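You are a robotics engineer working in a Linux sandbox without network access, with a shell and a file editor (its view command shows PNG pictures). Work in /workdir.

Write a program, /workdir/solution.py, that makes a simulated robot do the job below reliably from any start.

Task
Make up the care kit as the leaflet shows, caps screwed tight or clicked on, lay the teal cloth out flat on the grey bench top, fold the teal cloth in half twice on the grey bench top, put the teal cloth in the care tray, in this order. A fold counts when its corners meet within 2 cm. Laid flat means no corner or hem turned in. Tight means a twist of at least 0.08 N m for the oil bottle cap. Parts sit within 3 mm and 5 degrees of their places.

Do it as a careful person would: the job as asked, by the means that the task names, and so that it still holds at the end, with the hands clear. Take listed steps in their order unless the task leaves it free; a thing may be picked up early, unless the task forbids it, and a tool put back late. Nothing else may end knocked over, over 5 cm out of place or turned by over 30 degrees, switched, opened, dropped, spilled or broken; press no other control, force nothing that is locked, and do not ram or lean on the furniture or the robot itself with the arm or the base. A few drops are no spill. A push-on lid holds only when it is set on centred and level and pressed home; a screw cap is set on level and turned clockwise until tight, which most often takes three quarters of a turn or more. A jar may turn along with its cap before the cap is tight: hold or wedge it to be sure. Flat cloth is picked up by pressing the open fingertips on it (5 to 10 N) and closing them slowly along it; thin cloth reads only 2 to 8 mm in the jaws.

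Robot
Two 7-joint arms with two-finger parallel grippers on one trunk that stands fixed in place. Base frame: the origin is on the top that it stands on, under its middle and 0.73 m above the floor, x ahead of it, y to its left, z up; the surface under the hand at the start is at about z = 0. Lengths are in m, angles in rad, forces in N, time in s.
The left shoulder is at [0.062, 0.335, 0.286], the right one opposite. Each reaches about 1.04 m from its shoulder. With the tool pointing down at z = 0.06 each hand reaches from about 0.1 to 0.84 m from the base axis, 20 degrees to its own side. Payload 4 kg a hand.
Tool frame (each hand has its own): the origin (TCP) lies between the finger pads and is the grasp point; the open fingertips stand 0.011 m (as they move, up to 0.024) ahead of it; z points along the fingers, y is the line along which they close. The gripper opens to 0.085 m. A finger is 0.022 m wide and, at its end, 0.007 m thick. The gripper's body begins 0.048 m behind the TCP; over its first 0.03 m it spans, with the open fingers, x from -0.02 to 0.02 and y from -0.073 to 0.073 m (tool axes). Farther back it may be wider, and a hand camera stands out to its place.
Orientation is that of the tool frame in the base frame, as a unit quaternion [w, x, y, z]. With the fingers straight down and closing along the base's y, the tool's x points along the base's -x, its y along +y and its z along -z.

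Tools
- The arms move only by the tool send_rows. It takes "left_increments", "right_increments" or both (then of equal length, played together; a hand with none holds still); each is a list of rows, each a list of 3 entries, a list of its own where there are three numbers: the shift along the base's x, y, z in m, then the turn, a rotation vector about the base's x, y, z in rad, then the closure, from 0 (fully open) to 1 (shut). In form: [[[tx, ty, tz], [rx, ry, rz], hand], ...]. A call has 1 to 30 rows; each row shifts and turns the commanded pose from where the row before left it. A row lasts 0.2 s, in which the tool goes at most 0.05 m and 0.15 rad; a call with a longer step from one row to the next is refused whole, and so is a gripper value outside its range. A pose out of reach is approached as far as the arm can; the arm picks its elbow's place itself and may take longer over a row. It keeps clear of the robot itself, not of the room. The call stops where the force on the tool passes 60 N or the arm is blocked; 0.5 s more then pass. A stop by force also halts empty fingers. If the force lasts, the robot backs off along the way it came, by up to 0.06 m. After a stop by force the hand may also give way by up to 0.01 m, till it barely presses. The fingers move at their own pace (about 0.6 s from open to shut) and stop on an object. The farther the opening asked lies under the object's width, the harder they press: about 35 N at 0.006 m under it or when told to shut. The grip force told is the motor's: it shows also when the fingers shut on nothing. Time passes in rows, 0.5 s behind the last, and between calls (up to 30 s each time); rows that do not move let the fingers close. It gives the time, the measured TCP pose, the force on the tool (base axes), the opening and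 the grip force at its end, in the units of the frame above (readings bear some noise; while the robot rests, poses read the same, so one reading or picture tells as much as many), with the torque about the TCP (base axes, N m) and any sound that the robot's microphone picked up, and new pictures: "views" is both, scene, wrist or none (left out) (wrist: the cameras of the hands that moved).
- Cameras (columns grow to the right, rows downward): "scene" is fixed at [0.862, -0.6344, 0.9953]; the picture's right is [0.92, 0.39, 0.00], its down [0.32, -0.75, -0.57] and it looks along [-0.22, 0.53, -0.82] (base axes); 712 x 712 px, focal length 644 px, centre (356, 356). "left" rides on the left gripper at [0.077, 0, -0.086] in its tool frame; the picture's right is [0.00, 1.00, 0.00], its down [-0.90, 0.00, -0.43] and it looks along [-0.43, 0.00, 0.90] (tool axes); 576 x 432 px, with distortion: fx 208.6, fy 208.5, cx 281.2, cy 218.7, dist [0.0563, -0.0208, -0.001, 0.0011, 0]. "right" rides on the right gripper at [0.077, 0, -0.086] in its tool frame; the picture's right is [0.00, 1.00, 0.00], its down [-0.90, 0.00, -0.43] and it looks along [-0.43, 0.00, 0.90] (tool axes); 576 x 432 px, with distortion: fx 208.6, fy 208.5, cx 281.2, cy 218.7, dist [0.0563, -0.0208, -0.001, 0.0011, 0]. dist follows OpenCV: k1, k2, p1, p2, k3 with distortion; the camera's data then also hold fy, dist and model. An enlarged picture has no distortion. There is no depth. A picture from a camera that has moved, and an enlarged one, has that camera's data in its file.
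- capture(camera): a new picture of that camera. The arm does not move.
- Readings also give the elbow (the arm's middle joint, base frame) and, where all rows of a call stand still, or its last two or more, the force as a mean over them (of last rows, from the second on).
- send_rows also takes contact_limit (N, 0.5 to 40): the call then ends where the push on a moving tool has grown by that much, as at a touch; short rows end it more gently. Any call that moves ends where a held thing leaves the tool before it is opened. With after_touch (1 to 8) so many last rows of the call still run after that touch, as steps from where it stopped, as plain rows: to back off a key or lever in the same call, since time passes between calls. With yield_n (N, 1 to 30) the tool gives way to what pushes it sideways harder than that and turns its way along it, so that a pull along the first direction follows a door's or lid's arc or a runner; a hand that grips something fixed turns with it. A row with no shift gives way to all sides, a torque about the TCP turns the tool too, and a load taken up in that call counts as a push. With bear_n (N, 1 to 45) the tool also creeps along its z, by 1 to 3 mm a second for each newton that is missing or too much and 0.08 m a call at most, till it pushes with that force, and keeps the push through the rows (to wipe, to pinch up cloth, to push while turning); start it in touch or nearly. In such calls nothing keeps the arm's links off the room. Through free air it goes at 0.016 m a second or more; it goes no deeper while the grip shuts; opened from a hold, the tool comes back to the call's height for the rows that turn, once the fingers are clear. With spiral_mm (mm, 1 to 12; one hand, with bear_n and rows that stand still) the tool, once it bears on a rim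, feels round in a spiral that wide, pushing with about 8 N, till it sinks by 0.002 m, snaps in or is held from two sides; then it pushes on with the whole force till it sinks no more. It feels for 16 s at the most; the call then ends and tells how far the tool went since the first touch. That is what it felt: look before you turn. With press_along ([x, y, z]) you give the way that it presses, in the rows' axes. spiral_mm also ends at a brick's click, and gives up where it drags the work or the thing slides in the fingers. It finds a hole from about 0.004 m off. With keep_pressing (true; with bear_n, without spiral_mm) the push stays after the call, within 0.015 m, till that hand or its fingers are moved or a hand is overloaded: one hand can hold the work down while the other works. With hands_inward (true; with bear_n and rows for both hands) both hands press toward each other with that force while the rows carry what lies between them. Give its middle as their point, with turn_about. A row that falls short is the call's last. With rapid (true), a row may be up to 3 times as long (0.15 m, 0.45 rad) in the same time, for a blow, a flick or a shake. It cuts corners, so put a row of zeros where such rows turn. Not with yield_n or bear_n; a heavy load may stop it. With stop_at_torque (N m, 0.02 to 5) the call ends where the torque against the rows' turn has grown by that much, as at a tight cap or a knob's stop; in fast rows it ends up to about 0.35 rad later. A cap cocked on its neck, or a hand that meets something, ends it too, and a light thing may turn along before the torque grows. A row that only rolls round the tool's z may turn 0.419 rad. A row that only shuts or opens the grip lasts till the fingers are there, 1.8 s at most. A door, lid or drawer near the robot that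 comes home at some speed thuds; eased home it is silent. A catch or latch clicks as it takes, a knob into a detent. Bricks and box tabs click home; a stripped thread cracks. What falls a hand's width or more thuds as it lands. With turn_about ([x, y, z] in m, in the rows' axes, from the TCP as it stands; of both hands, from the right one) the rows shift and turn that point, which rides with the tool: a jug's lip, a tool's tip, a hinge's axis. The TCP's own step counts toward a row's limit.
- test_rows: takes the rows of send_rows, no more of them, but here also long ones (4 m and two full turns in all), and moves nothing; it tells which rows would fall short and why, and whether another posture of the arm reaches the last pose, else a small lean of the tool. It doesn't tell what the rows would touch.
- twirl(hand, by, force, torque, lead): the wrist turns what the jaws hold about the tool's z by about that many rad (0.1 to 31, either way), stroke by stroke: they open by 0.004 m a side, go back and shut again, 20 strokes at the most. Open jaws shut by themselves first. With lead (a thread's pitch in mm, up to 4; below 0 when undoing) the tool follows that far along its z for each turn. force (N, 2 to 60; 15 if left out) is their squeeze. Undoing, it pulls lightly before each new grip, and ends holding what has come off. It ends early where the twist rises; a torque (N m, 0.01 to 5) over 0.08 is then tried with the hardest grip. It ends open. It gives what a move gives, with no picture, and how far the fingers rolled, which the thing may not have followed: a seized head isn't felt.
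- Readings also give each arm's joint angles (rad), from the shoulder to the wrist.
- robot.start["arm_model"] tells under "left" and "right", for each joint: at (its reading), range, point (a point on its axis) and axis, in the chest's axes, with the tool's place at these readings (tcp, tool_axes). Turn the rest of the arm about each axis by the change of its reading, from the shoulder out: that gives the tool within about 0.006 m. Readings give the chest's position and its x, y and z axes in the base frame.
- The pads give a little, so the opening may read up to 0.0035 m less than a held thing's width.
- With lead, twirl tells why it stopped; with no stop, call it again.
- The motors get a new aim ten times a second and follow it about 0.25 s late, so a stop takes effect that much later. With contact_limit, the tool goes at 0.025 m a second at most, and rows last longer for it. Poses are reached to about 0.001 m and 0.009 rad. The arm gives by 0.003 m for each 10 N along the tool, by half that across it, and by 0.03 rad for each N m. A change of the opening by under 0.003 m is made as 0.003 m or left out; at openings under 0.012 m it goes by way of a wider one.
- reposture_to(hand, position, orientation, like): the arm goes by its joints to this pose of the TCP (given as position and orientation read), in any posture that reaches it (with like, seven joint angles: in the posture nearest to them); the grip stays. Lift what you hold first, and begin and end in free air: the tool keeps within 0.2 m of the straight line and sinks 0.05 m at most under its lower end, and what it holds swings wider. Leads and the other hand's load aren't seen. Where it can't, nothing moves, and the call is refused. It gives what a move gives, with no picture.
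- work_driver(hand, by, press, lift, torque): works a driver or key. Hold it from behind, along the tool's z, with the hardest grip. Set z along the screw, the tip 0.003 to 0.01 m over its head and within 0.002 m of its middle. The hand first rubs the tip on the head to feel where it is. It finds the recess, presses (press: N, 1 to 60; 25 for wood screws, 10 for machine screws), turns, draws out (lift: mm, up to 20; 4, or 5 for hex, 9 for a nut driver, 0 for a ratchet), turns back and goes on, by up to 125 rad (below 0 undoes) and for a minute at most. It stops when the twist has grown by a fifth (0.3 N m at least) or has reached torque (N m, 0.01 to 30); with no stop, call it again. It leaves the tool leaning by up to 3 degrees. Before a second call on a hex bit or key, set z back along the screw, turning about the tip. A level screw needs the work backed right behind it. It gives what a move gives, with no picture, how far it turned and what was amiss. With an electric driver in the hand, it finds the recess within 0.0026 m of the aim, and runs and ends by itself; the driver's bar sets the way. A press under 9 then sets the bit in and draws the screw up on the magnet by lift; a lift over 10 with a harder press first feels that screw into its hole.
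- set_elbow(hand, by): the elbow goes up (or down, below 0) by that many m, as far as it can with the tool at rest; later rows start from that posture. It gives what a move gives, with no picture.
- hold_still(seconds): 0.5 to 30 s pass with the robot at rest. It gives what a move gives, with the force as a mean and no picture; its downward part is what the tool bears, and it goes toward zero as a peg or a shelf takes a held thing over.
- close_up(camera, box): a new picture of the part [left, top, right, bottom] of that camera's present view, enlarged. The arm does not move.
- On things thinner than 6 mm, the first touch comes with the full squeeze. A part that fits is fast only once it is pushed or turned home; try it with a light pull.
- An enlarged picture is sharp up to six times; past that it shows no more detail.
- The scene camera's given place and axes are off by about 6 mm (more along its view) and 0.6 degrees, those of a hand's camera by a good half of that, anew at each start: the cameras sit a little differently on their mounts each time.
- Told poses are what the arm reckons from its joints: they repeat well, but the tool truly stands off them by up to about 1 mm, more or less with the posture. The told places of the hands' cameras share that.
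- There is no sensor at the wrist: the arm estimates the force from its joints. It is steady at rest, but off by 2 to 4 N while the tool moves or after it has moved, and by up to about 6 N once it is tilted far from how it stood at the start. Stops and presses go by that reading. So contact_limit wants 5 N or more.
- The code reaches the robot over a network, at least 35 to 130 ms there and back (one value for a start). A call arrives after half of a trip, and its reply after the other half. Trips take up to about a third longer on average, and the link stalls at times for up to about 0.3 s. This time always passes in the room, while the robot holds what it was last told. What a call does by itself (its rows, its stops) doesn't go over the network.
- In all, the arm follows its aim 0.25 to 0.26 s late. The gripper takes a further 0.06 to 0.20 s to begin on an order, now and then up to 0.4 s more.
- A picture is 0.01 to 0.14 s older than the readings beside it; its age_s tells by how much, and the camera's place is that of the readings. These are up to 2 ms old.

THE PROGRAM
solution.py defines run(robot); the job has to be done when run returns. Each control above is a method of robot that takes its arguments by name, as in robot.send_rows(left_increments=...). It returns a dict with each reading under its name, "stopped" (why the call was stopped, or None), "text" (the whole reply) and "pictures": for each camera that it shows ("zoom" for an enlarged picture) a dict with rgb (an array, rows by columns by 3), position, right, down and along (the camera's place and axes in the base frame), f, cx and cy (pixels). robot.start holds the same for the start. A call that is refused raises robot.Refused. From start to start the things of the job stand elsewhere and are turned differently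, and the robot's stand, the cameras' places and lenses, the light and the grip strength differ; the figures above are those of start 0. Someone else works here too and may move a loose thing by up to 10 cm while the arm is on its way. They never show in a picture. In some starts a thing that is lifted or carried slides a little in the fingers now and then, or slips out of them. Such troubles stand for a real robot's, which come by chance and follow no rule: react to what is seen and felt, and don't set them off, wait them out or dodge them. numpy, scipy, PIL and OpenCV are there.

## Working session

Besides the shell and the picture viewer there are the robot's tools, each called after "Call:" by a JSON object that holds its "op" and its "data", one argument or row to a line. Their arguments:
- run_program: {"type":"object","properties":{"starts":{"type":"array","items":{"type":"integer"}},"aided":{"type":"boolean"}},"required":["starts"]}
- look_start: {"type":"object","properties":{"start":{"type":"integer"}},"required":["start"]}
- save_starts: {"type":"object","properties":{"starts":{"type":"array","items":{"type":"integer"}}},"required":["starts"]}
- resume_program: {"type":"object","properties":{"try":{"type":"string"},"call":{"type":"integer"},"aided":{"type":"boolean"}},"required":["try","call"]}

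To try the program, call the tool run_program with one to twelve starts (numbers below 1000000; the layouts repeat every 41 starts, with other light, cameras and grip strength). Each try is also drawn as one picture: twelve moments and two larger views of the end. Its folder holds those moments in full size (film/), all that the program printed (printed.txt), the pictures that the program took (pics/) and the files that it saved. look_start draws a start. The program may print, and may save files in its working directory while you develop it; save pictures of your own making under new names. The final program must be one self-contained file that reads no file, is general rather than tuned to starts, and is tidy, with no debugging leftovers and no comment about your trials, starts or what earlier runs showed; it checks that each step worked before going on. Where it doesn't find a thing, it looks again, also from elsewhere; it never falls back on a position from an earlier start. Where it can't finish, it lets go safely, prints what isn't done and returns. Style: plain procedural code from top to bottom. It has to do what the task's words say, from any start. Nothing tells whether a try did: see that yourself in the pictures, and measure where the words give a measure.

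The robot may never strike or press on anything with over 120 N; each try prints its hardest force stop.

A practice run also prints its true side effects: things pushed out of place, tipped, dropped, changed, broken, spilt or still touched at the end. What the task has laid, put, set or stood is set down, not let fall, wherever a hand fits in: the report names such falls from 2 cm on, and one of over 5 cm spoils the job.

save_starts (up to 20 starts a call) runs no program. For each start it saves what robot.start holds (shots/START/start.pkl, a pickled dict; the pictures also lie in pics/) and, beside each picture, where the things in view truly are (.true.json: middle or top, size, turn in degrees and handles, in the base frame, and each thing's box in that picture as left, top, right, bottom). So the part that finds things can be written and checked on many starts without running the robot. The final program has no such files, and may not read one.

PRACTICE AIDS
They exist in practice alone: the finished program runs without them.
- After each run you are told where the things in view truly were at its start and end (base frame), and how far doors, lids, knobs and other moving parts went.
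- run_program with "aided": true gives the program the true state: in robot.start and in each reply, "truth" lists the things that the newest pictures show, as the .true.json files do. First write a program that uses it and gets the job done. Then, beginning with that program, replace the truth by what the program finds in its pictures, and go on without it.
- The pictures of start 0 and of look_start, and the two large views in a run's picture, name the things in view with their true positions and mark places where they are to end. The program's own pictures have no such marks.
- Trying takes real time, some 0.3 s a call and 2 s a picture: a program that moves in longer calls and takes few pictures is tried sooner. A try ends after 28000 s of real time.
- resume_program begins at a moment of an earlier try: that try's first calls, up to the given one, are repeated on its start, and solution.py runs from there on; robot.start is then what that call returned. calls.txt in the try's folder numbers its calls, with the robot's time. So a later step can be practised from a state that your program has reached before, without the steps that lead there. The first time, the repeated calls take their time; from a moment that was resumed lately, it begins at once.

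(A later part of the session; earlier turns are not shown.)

```bash
cd /workdir && cat src/bb_kit.py exp/k2.py
```

```text
# ---------------------------------------------------------------- keeping clear

LOW = {OIL: 0.056, SOAP: 0.046, TIN: 0.0205, OIL_CAP: 0.003, SOAP_CAP: 0.004, LID: 0.0025}
BITE_OF = {OIL: 0.012, SOAP: 0.012, TIN: 0.007, OIL_CAP: 0.007, SOAP_CAP: 0.007, LID: 0.006}
BEARS_AT = {OIL: 0.006, SOAP: 0.006, TIN: 0.006, OIL_CAP: 0.0085, SOAP_CAP: 0.005, LID: 0.005}


def hand_points(gap):
    """Points on the fingers, the gripper's body, its camera and the wrist, in the tool's frame."""
    tip, half = reach_of_tips(gap), gap / 2
    fingers = [(x, s * (half + y), tip - back)
               for back, wide, thick in ((0, 0.011, 0.007), (0.012, 0.011, 0.012), (0.024, 0.011, 0.014), (0.036, 0.014, 0.024),
                                         (0.048, 0.02, 0.034))
               for x in (-wide, 0, wide) for y in (0, thick) for s in (-1, 1)]
    body = [(x, y, z) for x in (-0.02, 0.02) for y in np.linspace(-0.073, 0.073, 9) for z in (-0.048, -0.075)]
    camera = block((55, 80, 102), (-17, 17), (-73, -110)), block((50, 78), (-48, -16, 16, 48), (-130, -170))
    wrist = rings((-80, 43), (-130, 47), (-190, 48), (-250, 48), (-320, 60))[::4]
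    return np.vstack([fingers, body, *camera, wrist])


def off_box(points, c, R, low, high):
    q = (points - c) @ R
    out = np.maximum(vec(*low) - q, q - vec(*high))
    return np.linalg.norm(np.maximum(out, 0), axis=-1) + np.minimum(out.max(-1), 0)


def room(points, but=()):
    """The least distance from these points to anything that stands on the bench or beside it."""
    level = np.eye(3)
    boxes = [(0 * EZ, level, (0, 0.4, 0), (0.367, 0.77, 0.062)), (0 * EZ, level, (0, 0.42, 0), (0.345, 0.75, 0.13)),
             (vec(0.358, 0, 0), rot(-0.63 * EY), (-0.1, -0.11, 0), (0, 0.38, 0.34)),
             (0 * EZ, level, (0.69, 0.65, 0.28), (0.9, 0.9, 0.34))]
    if "board" in S and "board" not in but:
        boxes.append((*S["board"], (-0.125, -0.065, 0), (0.125, 0.065, 0.008)))
    if "tray" not in but:
        boxes += [(*S["tray"], low / 1000, high / 1000) for low, high in (
            (vec(-99, 59, 0), vec(99, 135, 24.4)), (vec(-99, -135, 0), vec(99, 59, 6)), (vec(-99, -135, 0), vec(-93, 59, 30)),
            (vec(93, -135, 0), vec(99, 59, 30)), (vec(-99, -135, 0), vec(99, -129, 30)))]
    gaps = [off_box(points, *box).min() for box in boxes] + [points[..., 2].min() + 0.004 * ("bench" in but)]
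    for name, (c, R) in S["things"].items():
        if name not in but:
            q, r = (points - c) @ R, RADIUS[name]
            if name != OIL:
                q = np.stack([np.hypot(q[..., 0], q[..., 1]), 0 * q[..., 0], q[..., 2]], -1)
            gaps.append(off_box(q, 0 * EZ, level, (-r, -r, 0), (r, r, HEIGHT[name])).min())
    return min(gaps)


def strain(h, p, R):
    """0 for a pose that is easy to reach, 1 at the edge of the reach."""
    span = arm_span(h, p, R)
    return max(0, (span - 0.66) / 0.055, (0.36 - span) / 0.07) ** 2


def travel(p, R, gap=None):
    """Takes the left hand to a pose by the lowest way that passes clear, going round things while it carries a part."""
    start, R0, load = S["left"]["aim"], S["left"]["aim_R"], S["held"]
    points, stops = hand_points(max(S["left"]["gap"], gap or 0)), []
    if load:
        points = np.vstack([points, S["grip"][0] + np.vstack(PIECES[load])[::3] @ S["grip"][1].T])
        stops = [c + far * heading(a) for c, far in ((p, 0.08), ((start + p) / 2, 0.09)) for a in np.arange(8) * np.pi / 4]
        stops = [q for q in stops if 0.41 < q[0] < 0.68 and (in_compartment(q) or S["tray"][0][1] < q[1] < 0.66)]
    turning, ways = 0.3 * roll_along("left", [(p, R)])[1][0], []
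    for z, stop, turn_at in itertools.product(np.arange(min(start[2], p[2]), 0.33, 0.012), [p] + stops, (1, 3)):
        high = max(z, p[2])
        corners = np.array([start, at(start, max(z, start[2])), at(stop, high if stop is p else z), at(stop, high), at(p, high), p])
        lengths = np.linalg.norm(np.diff(corners, axis=0), axis=1)
        lengths[turn_at] = max(lengths[turn_at], turning)
        ways.append((lengths @ (corners[1:, 2] + corners[:-1, 2]), corners[1:], [R0] * turn_at + [R] * (5 - turn_at)))
    for _, corners, axes in sorted(ways, key=lambda way: way[0]):
        legs = [{"left": (q, leaned("left", q, A) if q[2] > p[2] else A, gap), "speed": 0.18} for q, A in zip(corners, axes)]
        swept = rows_for(legs[:1] + [dict(leg, speed=0.08) for leg in legs[1:4]])["left"][len(rows_for(legs[:1])["left"]) - 1:]
        if room(np.array([q + points @ A.T for q, A, _ in swept]), [load]) > 0.011:
            break
    trace("WAY", corners[:4])
    return done(move(*[part for leg in legs for part in (leg, {})][:-1]))


# ---------------------------------------------------------------- looking for the parts

def look_round(h, centre, stations, radius):
    """Pictures of a spot from places round it, taken in the order that suits the wrist."""
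    if abs(wrap(yaw_of(S[h]["R"]) - stations[-1][3])) < abs(wrap(yaw_of(S[h]["R"]) - stations[0][3])):
        stations = stations[::-1]
    views = []
    if S[h]["p"][2] < 0.2:
        go(h, at(S[h]["p"], 0.22), down(yaw_of(S[h]["R"])) if S[h]["p"][2] > 0.12 else None)
    for x, y, z, yaw in stations:
        p = hand_for_eye(h, centre + vec(x, y, z), down(yaw))
        go(h, p, leaned(h, p, down(yaw)), None if S["held"] else OPEN)
        views.append(snap(h, centre, radius, 0.0))
    return views


def look_over_goods(shift):
    stations = ((-0.1, 0, 0.4, 0), (-0.02, 0.15, 0.4, -np.pi / 2), (0.07, 0, 0.4, -np.pi), (-0.02, -0.16, 0.4, -1.5 * np.pi))
    return look_round("left", GOODS + shift * EY, stations, 0.28)


def calibrate_left():
    """Finds the tray, and from its edges as seen from far and near the camera's true place on the hand."""
    for shift in (0, -0.16, 0.08):
        views = look_over_goods(shift)
        set_white(views)
        if find_tray(views, np.zeros(6)):
            near = [(*(0.04 * heading(yaw))[:2], 0.22, yaw) for yaw in (-0.25 * np.pi, -0.75 * np.pi, -1.25 * np.pi)]
            views += look_round("left", S["tray"][0], near, 0.18)
            if keep_tray(*fit_tray(*S["tray"], views, S["left"]["mount"])):
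                return
    raise Failed("the tray was not found")


def off_seat(name):
    """How far a part is beside its place, how far above it, and how far it leans."""
    c, R = S["things"][name]
    off = middle_of(name, c, R) - middle_of(name, *seat_of(name))
    return norm(off[:2]), off[2], np.arccos(min(R[2, 2], 1))


def is_home(name):
    beside, above, lean = off_seat(name)
    return beside < 0.003 and abs(above) < 0.002 and lean < 0.08 + 0.06 * (name in CLOSES)


def survey():
    """Finds the tray, the board and the parts anew, and looks again from elsewhere while something is missing."""
    missing = ["tray"]
    for shift in (0, 0.08, -0.16, -0.4):
        views = look_over_goods(shift)
        if "tray" in missing:
            if not find_tray(views):
                continue
            board = rectangle(views, "board", 0.008)
            if board:
                S["board"] = board[0], rot(EZ * board[1])
            missing = [name for name in (LID, OIL_CAP, SOAP_CAP, OIL, TIN, SOAP) if name != S["held"]]
        for name in missing:
            capped = any(CLOSES.get(cap) == name and off_seat(cap)[0] < 0.015 for cap in S["things"])
            if not (capped and name in S["placed"]):
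                find_part(name, views)
        missing = [name for name in missing if name not in S["things"]]
        if not missing:
            break
    trace("survey")
    if missing:
        raise Failed("not found: " + ", ".join(missing))
    S["placed"] = [name for name in S["placed"] if is_home(name)]


def follow(name):
    """Looks whether a loose part is still where it was, and takes its place anew from close by."""
    c, R = S["things"][name]
    v = snap("left", middle_of(name, c, R), 0.5 * np.hypot(HEIGHT[name], 2 * RADIUS[name]) + 0.012)
    upright = R[2, 2] > 0.9999
    loose = (0.004, 0.004, 1e-4, 1e-3, 1e-3, 0.1) if upright else (0.001, 0.001, 0.001, 0.01, 0.01, 0.02)
    c1, R1, merit = fit_part(name, c, R, [v], (0.004, 0.003, 0.002, 0.001, 0.001), loose)
    trace("FOLLOW", name, merit, 1000 * (c1 - c), np.degrees(rotvec(R1 @ R.T)))
    S["things"][name] = c1, R1
    return merit > 0.7


# ---------------------------------------------------------------- making up the kit

def grasp_on(name, side, lean, low, short):
    """The tool's pose in a part's own frame."""
    R = down(side, lean)
    hold = low + BITE_OF[name] * np.cos(lean) + 0.011 * abs(np.sin(lean))
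    bite = BITE_OF[name]
    if abs(lean) > 1:
        hold, bite = (low - 0.008 if name in (OIL, SOAP) else HEIGHT[name] / 2), 0.007
    return hold * EZ - (reach_of_tips(2 * RADIUS[name]) - bite + short) * R[:, 2], R


def tool_for(c, R):
    """The tool's pose that brings the part in the hand to the pose c, R."""
    axes = R @ S["grip"][1].T
    return c - axes @ S["grip"][0], axes


def ways_to_set(name, grasp, aside, before=()):
    """Poses for a part held in this grasp, on its seat or aside in the tray's compartment, the easiest first."""
    points, ways = grasp[0] + hand_points(2 * RADIUS[name] + 0.008) @ grasp[1].T, []
    stance = np.eye(3)
    if aside and grasp[1][2, 2] > -0.6:
        up = -unit(grasp[1][:, 2] * (1, 1, 0))
        stance = np.array([-EZ, np.cross(up, -EZ), up])
    for yaw in np.arange(0, 2 * np.pi, np.pi / 2 if name == OIL and not aside else np.pi / 12):
        c, R = seat_of(name)[0], S["tray"][1] @ rot(EZ * yaw) @ stance
        if aside:
            c = S["tray"][0] + S["tray"][1] @ vec(0, -0.04, 0.006) - at(R[:, 2], 0) * HEIGHT[name] / 2
            c = c + EZ * RADIUS[name] * (R[2, 2] < 0.5)
        p, axes = c + R @ grasp[0], R @ grasp[1]
        clear = room(c + points @ R.T, (name, "tray", CLOSES.get(name)))
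        most, turns = roll_along("left", [*before, (p, axes)])
        cost = 3 * strain("left", p + 0.035 * EZ, axes) + 300 * max(0, 0.012 - clear) + 0.06 * sum(turns) + 2 * max(0, most - 2.6)
        if aside:
            cost += 2 + (R[2, 2] < 0.5) * (5 + 3 * strain("left", c + 0.04 * (EZ + R[:, 2]), frame(-R[:, 2] - EZ, np.cross(R[:, 2], EZ))))
        elif name in CLOSES:
            cost += 0.5 * (axes[:, 1] @ S["tray"][1][:, 0]) ** 2 + 20 * max(0, 0.9 + axes[2, 2])
        else:
            cost += 0.9 * min(1, 3 * abs(np.sin(yaw) if name == OIL else wrap(yaw)))
        ways.append((cost, c, R))
    return sorted(ways, key=lambda way: way[0])


def ways_to_take(name):
    """Grasps that keep clear of all else, each with its cost and the opening to come in with."""
    c, R = S["things"][name]
    width, ways = 2 * RADIUS[name], []
    mine = [name, CLOSES.get(name)] if off_seat(name)[0] < 0.02 else [name]
    sides = np.arange(4) * np.pi / 2 if name == OIL else bearing(np.cross(R[2], EZ)) + np.arange(24) * np.pi / 12
    lows = (LOW[name], LOW[name] - 0.02) if name in (OIL, SOAP) else (LOW[name],)
    leans = np.radians([0, 12, -12, 24, -24, 36, -36, 48, -48, 90, -90, 132, -132])
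    for lean, side, low in itertools.product(leans, sides, lows):
        axes = R @ down(side, lean)
        tilt = np.arccos(min(-axes[2, 2], 1))
        if tilt > 0.96 or (low < LOW[name] and abs(lean) < 0.8):
            continue
        for short, slack in ((0, 0.02), (0, 0.009), (0.003, 0.02), (0.003, 0.009)):
            grasp = grasp_on(name, side, lean, low, short)
            p = c + R @ grasp[0]
            points = p + np.vstack([hand_points(width + slack), hand_points(width)[:60]]) @ axes.T
            clear = min(room(points, (*mine, "bench", "board")), room(points - 0.04 * axes[:, 2], mine), room(points, mine) + 0.004)
            if clear > 0.001:
                cost = min(lean ** 2 + 1.2 * abs(lean), 1.7) + 0.7 * tilt ** 2 + 0.7 * axes[2, 1] ** 2 + 150 * short + 20 * (LOW[name] - low)
                cost += 3 * strain("left", p - 0.06 * axes[:, 2], axes) + 500 * max(0, 0.006 - clear) + 20 * max(0, 0.02 - clear)
                ways.append((cost + 20 * (0.02 - slack), grasp, width + slack))
            if clear > 0.005:
                break
    return sorted(ways, key=lambda way: way[0])


def plan_grasp(name):
    """The grasp and opening that suit both taking a part and setting it down; and whether it has to go aside first."""
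    c, R = S["things"][name]
    plans = []
    for cost, grasp, gap in ways_to_take(name):
        if len(plans) > 8 and cost > min(plan[0] for plan in plans):
            break
        pose = c + R @ grasp[0], R @ grasp[1]
        for aside in (False, True) if grasp[1][2, 2] < -0.6 else (True,):
            futile = aside and in_compartment(c) and abs(R[2, 2] - (grasp[1][2, 2] < -0.6)) < 0.05
            plans.append((cost + 4 * futile + ways_to_set(name, grasp, aside, [pose])[0][0], grasp, gap, aside, pose))
    for cost, grasp, gap, aside, (p, axes) in sorted(plans, key=lambda plan: plan[0])[:8]:
        if reachable({"left": (p - 0.06 * axes[:, 2], axes)}, {"left": (p,)}):
            trace("PLAN", name, cost, np.degrees(np.arccos(-grasp[1][2, 2])), gap, aside, axes[:, 2], np.degrees(yaw_of(axes)))
            return grasp, gap, aside
    raise Failed("there is no way to take the " + name)


def holding(name):
    return abs(S["left"]["gap"] - 2 * RADIUS[name] + 0.002) < 0.005


def let_go(name, by=0.075):
    """Opens the left hand a little and draws it back along its fingers."""
    go("left", gap=2 * RADIUS[name] + 0.01)
    go("left", S["left"]["p"] - by * S["left"]["R"][:, 2], speed=0.15)
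    S["held"] = None


def take(name, grasp, gap):
    depth = ((np.vstack(PIECES[name]) - grasp[0]) @ -grasp[1][:, 2]).max()
    for back in (depth + 0.085, depth + 0.04, 0):
        c, R = S["things"][name]
        axes = R @ grasp[1]
        p = c + R @ grasp[0] - back * axes[:, 2]
        if back > depth + 0.05:
            arrived = travel(p, leaned("left", p, axes), gap)
        else:
            arrived = done(go("left", p, axes, speed=0.15 if back else 0.1))
        if not arrived or (back and not follow(name)):
            go("left", S["left"]["p"] - 0.05 * S["left"]["R"][:, 2])
            return False
    go("left", gap=0.0)
    trace("GRIP", name, S["left"]["gap"], S["left"]["force"])
    if not holding(name):
        let_go(name)
        return False
    p, axes = S["left"]["p"], S["left"]["R"]
    own = frame(axes.T @ R[:, 2] * (1, 0, 1), grasp[1][1])
    height = (p - c) @ R[:, 2]
    S["grip"] = axes.T @ (c + R[:, 2] * height - p) * (1, 0, 1) - own[:, 2] * height, own
    S["held"] = name
    del S["things"][name]
    return True


def in_hand():
    return S["left"]["p"] + S["left"]["R"] @ S["grip"][0], S["left"]["R"] @ S["grip"][1]


def check_grip(name):
    """Looks how the part sits in the fingers; only a clear slide is let change more than its sideways place."""
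    c, R = in_hand()
    v = snap("left", middle_of(name, c, R), 0.5 * np.hypot(HEIGHT[name], 2 * RADIUS[name]) + 0.012)
    across = abs(R.T @ S["left"]["R"][:, 1]) * (1, 1, 0)
    fine = (0.003, 0.002, 0.001, 0.0007)
    near = fit_part(name, c, R, [v], (0.004, *fine), (0.003, 0.003, 0.0003, 1e-5, 1e-5, 0.005))
    loose = (*(0.008 - 0.006 * across), *(0.005 + 0.15 * across))
    free = max((fit_part(name, c - drop * EZ, R, [v], (0.006, 0.004, *fine), loose) for drop in (0, 0.006, 0.012)), key=lambda t: t[2])
    shift = norm(middle_of(name, *free[:2]) - middle_of(name, *near[:2]))
    tilt = HEIGHT[name] * norm(free[1][:, 2] - R[:, 2])
    slid = free[2] > near[2] + 0.2 and max(shift, tilt) > 0.003
    trace("INHAND", name, near[2], 1000 * (near[0] - c), free[2], 1000 * (free[0] - c), np.degrees(rotvec(free[1] @ R.T)), slid)
    c, R, _ = free if slid else near
    trace("img", "hand", drawn(v, name, c, R))
    S["grip"] = S["left"]["R"].T @ (c - S["left"]["p"]), S["left"]["R"].T @ R


def steer(c, R):
    """Brings the part in the hand to a pose, making up for what the arm falls short by."""
    p, axes = tool_for(c, R)
    left = S["left"]
    go("left", left["aim"] + p - left["p"], axes @ left["R"].T @ left["aim_R"], speed=0.1)


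def best_way(name, aside):
    return ways_to_set(name, (-S["grip"][1].T @ S["grip"][0], S["grip"][1].T), aside)[0][1:]


def set_aside(name):
    """Sets the part in the hand down in the tray's compartment, from where it can be taken anew."""
    c, R = best_way(name, True)
    if travel(*tool_for(c + 0.035 * EZ, R)):
        go("left", S["left"]["aim"] - 0.045 * EZ, contact_limit=6)
    S["things"][name] = in_hand()
    let_go(name)


def push_down(force, rows=8, **options):
    """Pushes straight down with a force for a while, and eases off again."""
    move({"left": (), "rows": rows}, bear_n=force, press_along=[0, 0, -1], **options)
    go("left", S["left"]["p"] + EZ * 0.00025 * max(S["left"]["force"][2], 0))
    resync("left")


def clicked():
    return "snap" in S["heard"] or "click" in S["heard"]


def set_in(name):
    """Carries the part in the hand to its place and lowers it till it bears; tells whether it went in."""
    own = S["tray"][1].T @ best_way(name, False)[1]
    depth = SUNK.get(name, RIM - 0.006)

    def above(height):
        return seat_of(name)[0] + EZ * (depth + height), S["tray"][1] @ own

    def went_in():
        trace("DEPTH", name, 1000 * (in_hand()[0] - seat_of(name)[0]))
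        return in_hand()[0][2] - seat_of(name)[0][2] < BEARS_AT[name] or clicked()

    if not travel(*tool_for(*above(0.018))) or not holding(name):
        return False
    check_grip(name)
    S["things"][name] = in_hand()
    v = snap("left", at(seat_of(name)[0], RIM), 0.11, 0.0)
    old=S["tray"][0]
    seen = keep_tray(*fit(tray_edges, *S["tray"], [v], (0.004, 0.003, 0.002, 0.001, 0.0007), (0.005, 0.005, 0.0003, 1e-4, 1e-4, 0.03)))
    trace("MOVED", 1000*(S["tray"][0]-old))
    del S["things"][name]
    if not seen:
        survey()
        return False
    for height in (0.005, 0.003):
        steer(*above(height))
    trace("AIM", 1000 * (in_hand()[0] - above(height)[0]), np.degrees(rotvec(in_hand()[1] @ above(0)[1].T)))
    S["heard"] = ""
    go("left", S["left"]["aim"] - EZ * (depth + 0.006), contact_limit=8)
    if holding(name) and not went_in():
        push_down(10, 2, spiral_mm=2.5)
    if holding(name) and not went_in():
        go("left", S["left"]["p"] + 0.02 * EZ, speed=0.1)
        return False
    return holding(name)


def press_home(name):
    """Presses a cap that sits on its container home with the shut fingertips."""
    top = seat_of(name)[0] + EZ * (HEIGHT[name] + reach_of_tips(0))
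    if not travel(top + 0.015 * EZ, down(yaw_of(S["left"]["R"])), 0.0):
        return False
    S["heard"] = ""
    go("left", top - 0.004 * EZ, contact_limit=6)
    for force in (20, 36):
        if not clicked():
            push_down(force)
    height = S["left"]["p"][2] - top[2]
    trace("PRESS", name, clicked(), 1000 * height)
    go("left", S["left"]["p"] + 0.04 * EZ)
    return clicked() or height < 0.001


def screw_tight():
    """Takes the oil bottle's cap from straight above and turns it till the twist rises."""
    cap = middle_of(OIL_CAP, *S["things"][OIL_CAP])
    p = cap + EZ * (grasp_on(OIL_CAP, 0, 0, LOW[OIL_CAP], 0)[0][2] - HEIGHT[OIL_CAP] / 2)
    R, gap = down(yaw_of(S["left"]["R"])), 2 * RADIUS[OIL_CAP] + 0.01
    if norm(S["left"]["p"] - p) > 0.03 and not travel(p + 0.04 * EZ, R, gap):
        return False
    go("left", p, R, gap, speed=0.1)
    to_go = 2 * np.pi * off_seat(OIL_CAP)[1] / 0.003
    for by in (float(np.clip(to_go, 1.5, 11.5)), 1.5, 1.5, 1.5, 1.5, 1.5):
        reply = note(S["robot"].twirl(hand="left", by=by, force=20, torque=0.13, lead=3))
        resync("left")
        S["left"]["grip"] = closure(S["left"]["gap"])
        trace("TWIRL", reply["fingers rolled"], reply["stopped"], S["left"]["p"])
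        if reply["stopped"]:
            break
    let_go(OIL_CAP)
    return "twist" in (reply["stopped"] or "")


def put_in_place(name):
    """One go at a part; tells whether it felt as it should."""
    beside, above, lean = off_seat(name)
    if name in CLOSES and beside < 0.003 and above < BEARS_AT[name] and lean < 0.14:
        return screw_tight() if name == OIL_CAP else press_home(name)
    grasp, gap, aside = plan_grasp(name)
    if not take(name, grasp, gap):
        return False
    if aside or not any(holding(name) and set_in(name) for _ in range(3)):
        set_aside(name) if holding(name) else let_go(name)
        return False
    S["things"][name] = in_hand()
    if name == OIL_CAP:
        S["things"][name] = at(seat_of(name)[0], min(in_hand()[0][2], seat_of(name)[0][2] + 0.006)), seat_of(name)[1]
        go("left", gap=2 * RADIUS[name] + 0.01)
        return screw_tight()
    if name in CLOSES and not clicked():
        push_down(17)
    let_go(name)
    return name not in CLOSES or clicked() or press_home(name)


def by_joints(h):
    """Takes an arm by its joints to an easy posture on its own side."""
    x, y, z, w = Rotation.from_matrix(down(-np.pi)).as_quat()
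    try:
        note(S["robot"].reposture_to(hand=h, position=[0.5, 0.42 * SIDE_OF[h], 0.33], orientation=[w, x, y, z],
                                     like=[0.4, 0.4, 0.5, 1.5, -0.2, 1.3, 0.3]))
    except S["robot"].Refused as refusal:
        trace("REFUSED", str(refusal))
    resync(h)


def ready_arms():
    move({h: (at(S[h]["p"], 0.33), None, OPEN) for h in HANDS}, {"right": (vec(0.45, -0.22, 0.33), down(-np.pi / 2))})
    if abs(S["left"]["q"][0] - 0.5) > 0.8 or S["left"]["q"][6] > 0:
        by_joints("left")


def make_kit():
    """Stands the containers in their pockets and closes them; each part counts once it is both felt and seen home."""
    calibrate_left()
    for _ in range(24):
        survey()
        todo = [name for name in (TIN, OIL, SOAP, OIL_CAP, SOAP_CAP, LID) if name not in S["placed"]]
        if not todo:
            return
        if put_in_place(todo[0]):
            S["placed"].append(todo[0])
    raise Failed("not in place: " + ", ".join(todo))
def run(robot):
    dev_begin(robot)
    try: ready_arms(); make_kit()
    except Failed as e: log('FAILED',e); print('FAILED',e)
    for k,t in TRUTH.items():
        if k in TN.values() or k=='care tray': log('END',t)
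```

```bash
cd /workdir && cat fl.sh mm.py; for s in 20 18; do echo == $s; ./fl.sh 037 $s | tail -45; done
```

```text
awk '/TRUTH.* flat /{p=1} /TRUTH.* (ends|hem|scr|one) /{if(p)print substr($0,1,30); p=0} p' runs/$1_start$2/log.txt | grep -E "${3:-^(TRUTH|STAGE|GAPS|CLAMP|EDGE|ELBOW|FOLD|WAYS)|OFF|test|stopped}" | cut -c1-${4:-250}
import sys,glob,numpy as np,cv2
from PIL import Image
# mm.py RUN size start:a-b start:a,b ...   one row per arg
run=sys.argv[1]; size=int(sys.argv[2]); rows=[]
for arg in sys.argv[3:]:
    s,ids=arg.split(':'); d='/workdir/runs/%s_start%s'%(run,s); ks=[]
    for i in ids.split(','):
        if '-' in i: a,b=map(int,i.split('-')); ks+=list(range(a,b+1))
        else: ks.append(int(i))
    ims=[]
    for k in ks:
        try: im=np.array(Image.open(d+'/v%03d.png'%k).convert('RGB'))
        except Exception: continue
        im=np.clip(im*(120/max(np.median(im),1)),0,255).astype(np.uint8)
        f=size/max(im.shape[:2]); im=cv2.resize(im,None,fx=f,fy=f,interpolation=cv2.INTER_AREA)
        c=np.zeros((size,size,3),np.uint8); c[:im.shape[0],:im.shape[1]]=im[:size,:size]; cv2.putText(c,'%s:%d'%(s,k),(3,16),0,0.55,(255,255,0),2); ims.append(c)
    rows.append(ims)
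n=max(map(len,rows))
Image.fromarray(np.vstack([np.hstack(r+[np.zeros_like(r[0])]*(n-len(r))) for r in rows])).save('/workdir/tmp/m.png')
== 20
TRUTH 20 flat A0.98 0.98 0.012 pairs [284.0, 286.0, 292.0, 292.0, 407.0, 410.0] ((0.445 -0.219 0.006) (0.729 -0.209 0.012) (0.722 0.083 0.001) (0.436 0.073 0.005))
EDGE [0.7565, -0.0871, 0.0] [[0.4336, 0.0725, 0.0], [0.4413, -0.2205, 0.0]] [[0.7197, 0.0801, 0.0], [0.7293, -0.214, 0.0]] [-0.0193, -0.0097] [-0.0353, -0.0287]
TRUTH 20 slid1 A0.97 0.95 0.013 pairs [285.0, 286.0, 290.0, 293.0, 407.0, 409.0] ((0.469 -0.23 0.006) (0.755 -0.228 0.013) (0.756 0.061 -0.004) (0.471 0.063 0.005))
EDGE [0.7565, -0.0862, 0.0] [[0.4696, 0.062, 0.0], [0.4659, -0.231, 0.0]] [[0.7538, 0.0583, 0.0], [0.7566, -0.234, 0.0]] [0.0135, 0.0176] [-0.0012, -0.0014]
CLAMP [[0.7545, 0.0454, 0.003], [0.7565, -0.2112, 0.003]] (0.6759 0.696)
ELBOW [0.46, 0.298, 0.414] [-2.0, 0.9, 2.0] [-1.1, 0.2, 1.9]
GAPS (0.0019 0.0017) ([-2.1, -1.5, 6.5] [-1.4, 2.3, 0.6])
STAGE clamped 39 ((474 -227 6) (747 -227 17) (761 52 20) (473 63 5)) (273 279 289 290 399 401)
FOLD [[0.7545, 0.0454, 0.003], [0.7565, -0.2112, 0.003]] [[0.4769, 0.051, 0.013], [0.474, -0.2, 0.013]] (0.0087 0.011)
STAGE hang 41 ((474 -227 7) (609 -224 131) (609 58 136) (473 63 5)) (183 189 282 290 341 342)
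STAGE laid 42 ((474 -227 6) (485 -219 29) (472 60 25) (461 64 5)) (23 27 279 285 288 291)
TRUTH 20 fold1 A0.49 0.5 0.02 pairs [3.0, 5.0, 286.0, 287.0, 291.0, 292.0] ((0.474 -0.227 0.006) (0.475 -0.222 0.006) (0.465 0.065 0.005) (0.462 0.064 0.004))
FOLDED 0.4897 [-0.0049, -0.0017, 0.0012, 0.0015] 0.0043 [0.004, 0.0061, 0.0033, 0.0016]
EDGE [0.7585, -0.0095, 0.0] [[0.6002, 0.0715, 0.0], [0.4586, 0.0629, 0.0]] [[0.6088, -0.2238, 0.0], [0.4698, -0.2291, 0.0]] [-0.1302, -0.2692] [-0.1472, -0.2912]
TRUTH 20 slid2 A0.49 0.5 0.019 pairs [3.0, 5.0, 287.0, 287.0, 292.0, 292.0] ((0.695 -0.076 0.005) (0.69 -0.075 0.005) (0.403 -0.078 0.005) (0.403 -0.081 0.004))
EDGE [0.7585, -0.0097, 0.0] [[0.3959, 0.0568, 0.0], [0.3996, -0.0818, 0.0]] [[0.6893, 0.0606, 0.0], [0.6933, -0.0786, 0.0]] [-0.0498, -0.0457] [-0.0667, -0.0677]
TRUTH 20 slid2 A0.49 0.49 0.013 pairs [4.0, 9.0, 287.0, 288.0, 293.0, 294.0] ((0.762 -0.076 -0.004) (0.756 -0.075 0.002) (0.469 -0.083 0.005) (0.468 -0.087 0.004))
EDGE [0.7585, -0.0086, 0.0] [[0.4588, 0.0519, 0.0], [0.466, -0.0881, 0.0]] [[0.7541, 0.0586, 0.0], [0.7573, -0.0786, 0.0]] [0.0151, 0.0183] [-0.0019, -0.0037]
CLAMP [[0.7545, 0.0435, 0.003], [0.7565, -0.0615, 0.003]] (0.6761 0.6935)
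ELBOW [0.4619, 0.3291, 0.41] [-1.2, 1.1, 2.4] [-1.3, 1.7, 1.2]
GAPS (0.0024 0.0019) ([-1.3, -1.7, 3.0] [-1.0, 2.2, 4.1])
STAGE clamped 48 ((762 -72 19) (754 -75 21) (476 -81 5) (475 -85 4)) (4 9 279 280 286 288)
FOLD [[0.7545, 0.0435, 0.003], [0.7565, -0.0615, 0.003]] [[0.463, 0.0389, 0.015], [0.4713, -0.0591, 0.015]] (0.013 0.013)
STAGE hang 50 ((607 -71 146) (607 -79 139) (475 -81 5) (474 -85 4)) (4 11 188 190 193 195)
STAGE laid 51 ((469 -67 32) (480 -72 32) (475 -80 2) (475 -85 1)) (5 12 31 33 34 36)
TRUTH 20 fold2 A0.25 0.26 0.023 pairs [4.0, 5.0, 20.0, 20.0, 21.0, 22.0] ((0.455 -0.086 0.005) (0.453 -0.083 0.001) (0.474 -0.081 0.002) (0.475 -0.085 0.001))
FOLDED 0.2517 [-0.0034, 0.0012, 0.0023, 0.0043] 0.0066 [0.0033, 0.0084, 0.0075, 0.0018]
EDGE [0.762, -0.0149, 0.0] [[0.5952, 0.0673, 0.0], [0.4505, 0.0416, 0.0]] [[0.6029, -0.0836, 0.0], [0.4531, -0.0878, 0.0]] [-0.1361, -0.2859] [-0.1551, -0.3129]
TRUTH 20 slid4 A0.26 0.27 0.021 pairs [4.0, 5.0, 22.0, 22.0, 23.0, 23.0] ((0.766 -0.09 0.001) (0.764 -0.092 -0.002) (0.758 -0.07 -0.003) (0.763 -0.069 -0.005))
EDGE [0.762, -0.0163, 0.0] [[0.6065, 0.05, 0.0], [0.6307, -0.1013, 0.0]] [[0.7593, 0.0602, 0.0], [0.7632, -0.0923, 0.0]] [0.0203, 0.0242] [0.0013, -0.0028]
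CLAMP [[0.7545, 0.0407, 0.003], [0.7565, -0.0714, 0.003]] (0.6732 0.6935)
ELBOW [0.4579, 0.3001, 0.42] [-2.6, 1.0, 1.7] [-1.6, 1.7, 1.8]
GAPS (0.0048 0.0019) ([-2.5, -4.4, 3.5] [0.2, 3.5, 2.8])
STAGE clamped 56 ((768 -82 21) (764 -84 21) (756 -72 -16) (757 -73 -23)) (4 7 40 40 46 46)
WAYSIN ((-0.692 (0.55 0.55) 0.0691 0.0062 0.0417 0.0897) (-0.562 (0.42 0.55) 0.0691 0.0062 0.0274 0.0897))
STAGE hang 57 ((491 238 216) (492 236 215) (550 303 110) (543 375 100)) (2 73 137 138 187 187)
STAGE laid 58 ((643 249 42) (639 247 41) (613 305 7) (591 400 7)) (5 72 73 98 163 164)
TRUTH 20 end A0.30 0.3 0.062 pairs [4.0, 87.0, 89.0, 99.0, 184.0, 186.0] ((0.658 0.229 0.009) (0.656 0.226 0.008) (0.614 0.304 0.007) (0.591 0.4 0.007))
FOLDED 0.295 [-0.0062, 0.0007, 0.0174, 0.0523] 0.0118 [0.0152, 0.0075, 0.0012, 0.0036]
TRUTH 20 one A0.31 0.3 0.062 p
== 18
TRUTH 18 flat A0.97 0.96 0.008 pairs [285.0, 289.0, 290.0, 292.0, 404.0, 413.0] ((0.687 -0.186 0.001) (0.663 0.105 0.008) (0.374 0.084 0.003) (0.398 -0.2 0.003))
EDGE [0.7565, -0.0865, 0.0] [[0.3729, 0.0844, 0.0], [0.3969, -0.2012, 0.0]] [[0.6634, 0.1071, 0.0], [0.6862, -0.1851, 0.0]] [-0.0756, -0.0528] [-0.0916, -0.0718]
TRUTH 18 slid1 A0.94 0.95 0.008 pairs [286.0, 287.0, 289.0, 289.0, 402.0, 412.0] ((0.756 -0.231 -0.01) (0.753 0.058 0.006) (0.466 0.061 0.003) (0.467 -0.225 0.004))
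EDGE [0.7565, -0.0851, 0.0] [[0.4638, 0.0621, 0.0], [0.4655, -0.2248, 0.0]] [[0.7544, 0.0606, 0.0], [0.7532, -0.2296, 0.0]] [0.0154, 0.0092] [-0.0006, -0.0048]
TRUTH 18 slid1 A0.93 0.94 0.009 pairs [286.0, 287.0, 288.0, 288.0, 402.0, 410.0] ((0.758 -0.229 -0.014) (0.754 0.058 0.006) (0.467 0.059 0.004) (0.471 -0.227 0.004))
EDGE [0.7565, -0.0847, 0.0] [[0.4666, 0.0604, 0.0], [0.4697, -0.2271, 0.0]] [[0.756, 0.0613, 0.0], [0.7575, -0.2281, 0.0]] [0.015, 0.0102] [0.001, -0.0005]
CLAMP [[0.7545, 0.0428, 0.003], [0.7565, -0.207, 0.003]] (0.6729 0.6951)
ELBOW [0.458, 0.3041, 0.4189] [0.8, -1.7, 1.0] [2.3, 3.3, 0.7]
GAPS (0.0016 0.0016) ([1.9, -4.4, 2.8] [0.9, 5.4, 3.8])
STAGE clamped 26 ((760 -224 25) (752 54 19) (469 58 3) (471 -227 4)) (278 283 285 290 398 406)
FOLD [[0.7545, 0.0428, 0.003], [0.7565, -0.207, 0.003]] [[0.476, 0.0494, 0.013], [0.4787, -0.1961, 0.013]] (0.011 0.011)
STAGE hang 28 ((611 -219 140) (610 61 135) (467 57 3) (471 -227 4)) (195 195 280 284 340 346)
STAGE laid 29 ((476 -213 33) (475 58 28) (460 57 2) (471 -226 4)) (30 32 271 272 283 285)
TRUTH 18 fold1 A0.50 0.49 0.012 pairs [6.0, 10.0, 280.0, 284.0, 288.0, 292.0] ((0.468 -0.223 0.006) (0.466 0.065 0.001) (0.46 0.057 0.001) (0.471 -0.227 0.003))
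FOLDED 0.4959 [-0.0016, 0.0005, -0.0012, 0.0004] 0.0064 [0.007, 0.0043, 0.001, 0.0037]
EDGE [0.7585, -0.0129, 0.0] [[0.6015, 0.0725, 0.0], [0.4656, 0.0649, 0.0]] [[0.6129, -0.2283, 0.0], [0.4672, -0.2255, 0.0]] [-0.1261, -0.2718] [-0.1431, -0.2938]
TRUTH 18 slid2 A0.50 0.5 0.011 pairs [5.0, 8.0, 285.0, 288.0, 290.0, 293.0] ((0.697 -0.085 0.006) (0.407 -0.1 0.001) (0.413 -0.105 0.001) (0.7 -0.083 0.002))
EDGE [0.7585, -0.0126, 0.0] [[0.3926, 0.0375, 0.0], [0.4072, -0.1001, 0.0]] [[0.6925, 0.0618, 0.0], [0.699, -0.0833, 0.0]] [-0.0465, -0.04] [-0.0635, -0.062]
TRUTH 18 slid2 A0.50 0.5 0.011 pairs [7.0, 8.0, 286.0, 289.0, 290.0, 294.0] ((0.758 -0.085 0.004) (0.468 -0.099 0.001) (0.473 -0.105 0.001) (0.761 -0.082 -0.002))
EDGE [0.7585, -0.0142, 0.0] [[0.4535, 0.0378, 0.0], [0.4724, -0.1039, 0.0]] [[0.7533, 0.0635, 0.0], [0.7602, -0.0846, 0.0]] [0.0143, 0.0188] [-0.0027, -0.0008]
CLAMP [[0.7545, 0.0448, 0.003], [0.7565, -0.0632, 0.003]] (0.676 0.6935)
ELBOW [0.4611, 0.326, 0.4128] [0.6, -2.0, 2.3] [2.2, 5.4, -1.2]
GAPS (0.002 0.002) ([-0.3, -5.3, 3.1] [2.1, 5.5, 1.1])
STAGE clamped 35 ((750 -83 22) (472 -98 1) (478 -104 1) (757 -78 18)) (8 9 274 279 281 286)
FOLD [[0.7545, 0.0448, 0.003], [0.7565, -0.0632, 0.003]] [[0.4569, 0.0248, 0.015], [0.4806, -0.0749, 0.015]] (0.013 0.013)
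STAGE hang 37 ((614 -93 141) (472 -98 1) (478 -104 1) (614 -83 146)) (8 11 195 199 200 204)
STAGE laid 38 ((492 -91 36) (472 -98 1) (477 -104 1) (482 -84 33)) (8 13 36 38 40 41)
TRUTH 18 fold2 A0.25 0.25 0.019 pairs [2.0, 4.0, 7.0, 7.0, 8.0, 8.0] ((0.475 -0.104 0.001) (0.471 -0.098 0.001) (0.477 -0.104 0.001) (0.472 -0.099 0.005))
FOLDED 0.2491 [-0.0068, -0.0018, 0.0038, 0.0043] 0.0027 [0.0019, 0.0028, 0.0027, 0.0031]
EDGE [0.762, -0.0085, 0.0] [[0.5999, 0.0584, 0.0], [0.4493, 0.0366, 0.0]] [[0.6115, -0.0922, 0.0], [0.4749, -0.1037, 0.0]] [-0.1275, -0.2641] [-0.1465, -0.2911]
TRUTH 18 slid4 A0.25 0.26 0.016 pairs [3.0, 6.0, 6.0, 7.0, 8.0, 8.0] ((0.764 -0.08 -0.003) (0.758 -0.082 -0.004) (0.763 -0.076 -0.007) (0.763 -0.079 0.0))
EDGE [0.762, -0.0106, 0.0] [[0.6095, 0.0566, 0.0], [0.623, -0.0943, 0.0]] [[0.7618, 0.0633, 0.0], [0.7627, -0.0779, 0.0]] [0.0228, 0.0237] [0.0038, -0.0033]
CLAMP [[0.7545, 0.0473, 0.003], [0.7565, -0.0619, 0.003]] (0.6757 0.6935)
ELBOW [0.4621, 0.333, 0.411] [-0.1, -1.6, 1.5] [1.8, 4.6, 0.1]
GAPS (0.0108 0.0032) ([0.2, -4.2, 3.2] [2.6, 5.5, 4.8])
STAGE clamped 43 ((764 -77 26) (758 -77 23) (766 -69 18) (763 -77 27)) (1 6 7 11 12 12)
WAYSIN ((-0.9009 (0.65 0.65) -0.0777 0.0023 0.0607 0.0) (-0.8009 (0.55 0.65) -0.0777 0.0023 0.0495 0.0))
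  mv t=387.6 w=1253 (l 17 [0.6932, 0.0667, 0.1048] e [68.7, 2.2, -164.9] gap 0.0 24.0 F [1.4, -3.0, 0.0] q7 1.211 el 0.469 OFF) (r 17 [0.6948, -0.0793, 0.1048] e [68.3, -0.1, -164.9] gap 0.0028 30.1 F [3.9, 3.9, -2.5] q7 1.384 el 0.483 OFF) stopped i
TRUTH 18 ends A0.21 0.22 0.048
```

```bash
cd /workdir && grep -n "t=387.6" runs/037_start18/log.txt | cut -c1-900; grep -A6 "t=387.6" runs/037_start18/log.txt | cut -c1-420 | tail -6; python3 mm.py 037 400 20:50-54 20:55-59 18:41-45
```

```text
236:  mv t=387.6 w=1253 (l 17 [0.6932, 0.0667, 0.1048] e [68.7, 2.2, -164.9] gap 0.0 24.0 F [1.4, -3.0, 0.0] q7 1.211 el 0.469 OFF) (r 17 [0.6948, -0.0793, 0.1048] e [68.3, -0.1, -164.9] gap 0.0028 30.1 F [3.9, 3.9, -2.5] q7 1.384 el 0.483 OFF) stopped in row 8 (left hand): the held thing left the tool; the commanded pose is now the measured one
  mv t=394.5 w=1296 (l 26 [0.7047, 0.0612, 0.0318] e [0.2, -0.0, -0.7] gap 0.03 0.2 F [1.9, -0.7, 2.2] q7 0.319 el 0.445 ) (r 26 [0.7076, -0.08, 0.0311] e [1.1, -0.8, 1.4] gap 0.0304 0.1 F [2.9, 4.7, 1.3] q7 0.595 el 0.429 )
  mv t=397.0 w=1304 (l 5 [0.7043, 0.1113, 0.2212] e [-0.4, 0.1, -0.6] gap 0.03 0.1 F [1.4, -1.3, 2.2] q7 0.18 el 0.531 ) (r 5 [0.7075, -0.1303, 0.2207] e [-0.1, -0.3, -0.4] gap 0.03 0.0 F [1.9, 3.0, -0.8] q7 0.394 el 0.523 )
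  mv t=401.2 w=1309 (l 11 [0.5065, -0.0289, 0.3346] e [0.6, 1.1, -1.5] gap 0.0852 0.0 F [0.9, -1.1, 1.8] q7 -0.716 el 0.637 ) (r 11 [0.4212, -0.4502, 0.2793] e [1.2, -0.2, -0.7] gap 0.0852 0.0 F [0.3, 2.6, 1.0] q7 0.372 el 0.697 )
  snap 44 left
FLAT 0.036 0.2146 [0.1542, 0.1592, 0.124, 0.1181] [0.0086, 0.0087, 0.0275, 0.0006] 0.0203
STROKE 1.2169 [59.0, 31.0, -42.0, 69.0] 0.1057 [-1.0, -0.0, -0.0] 5
```

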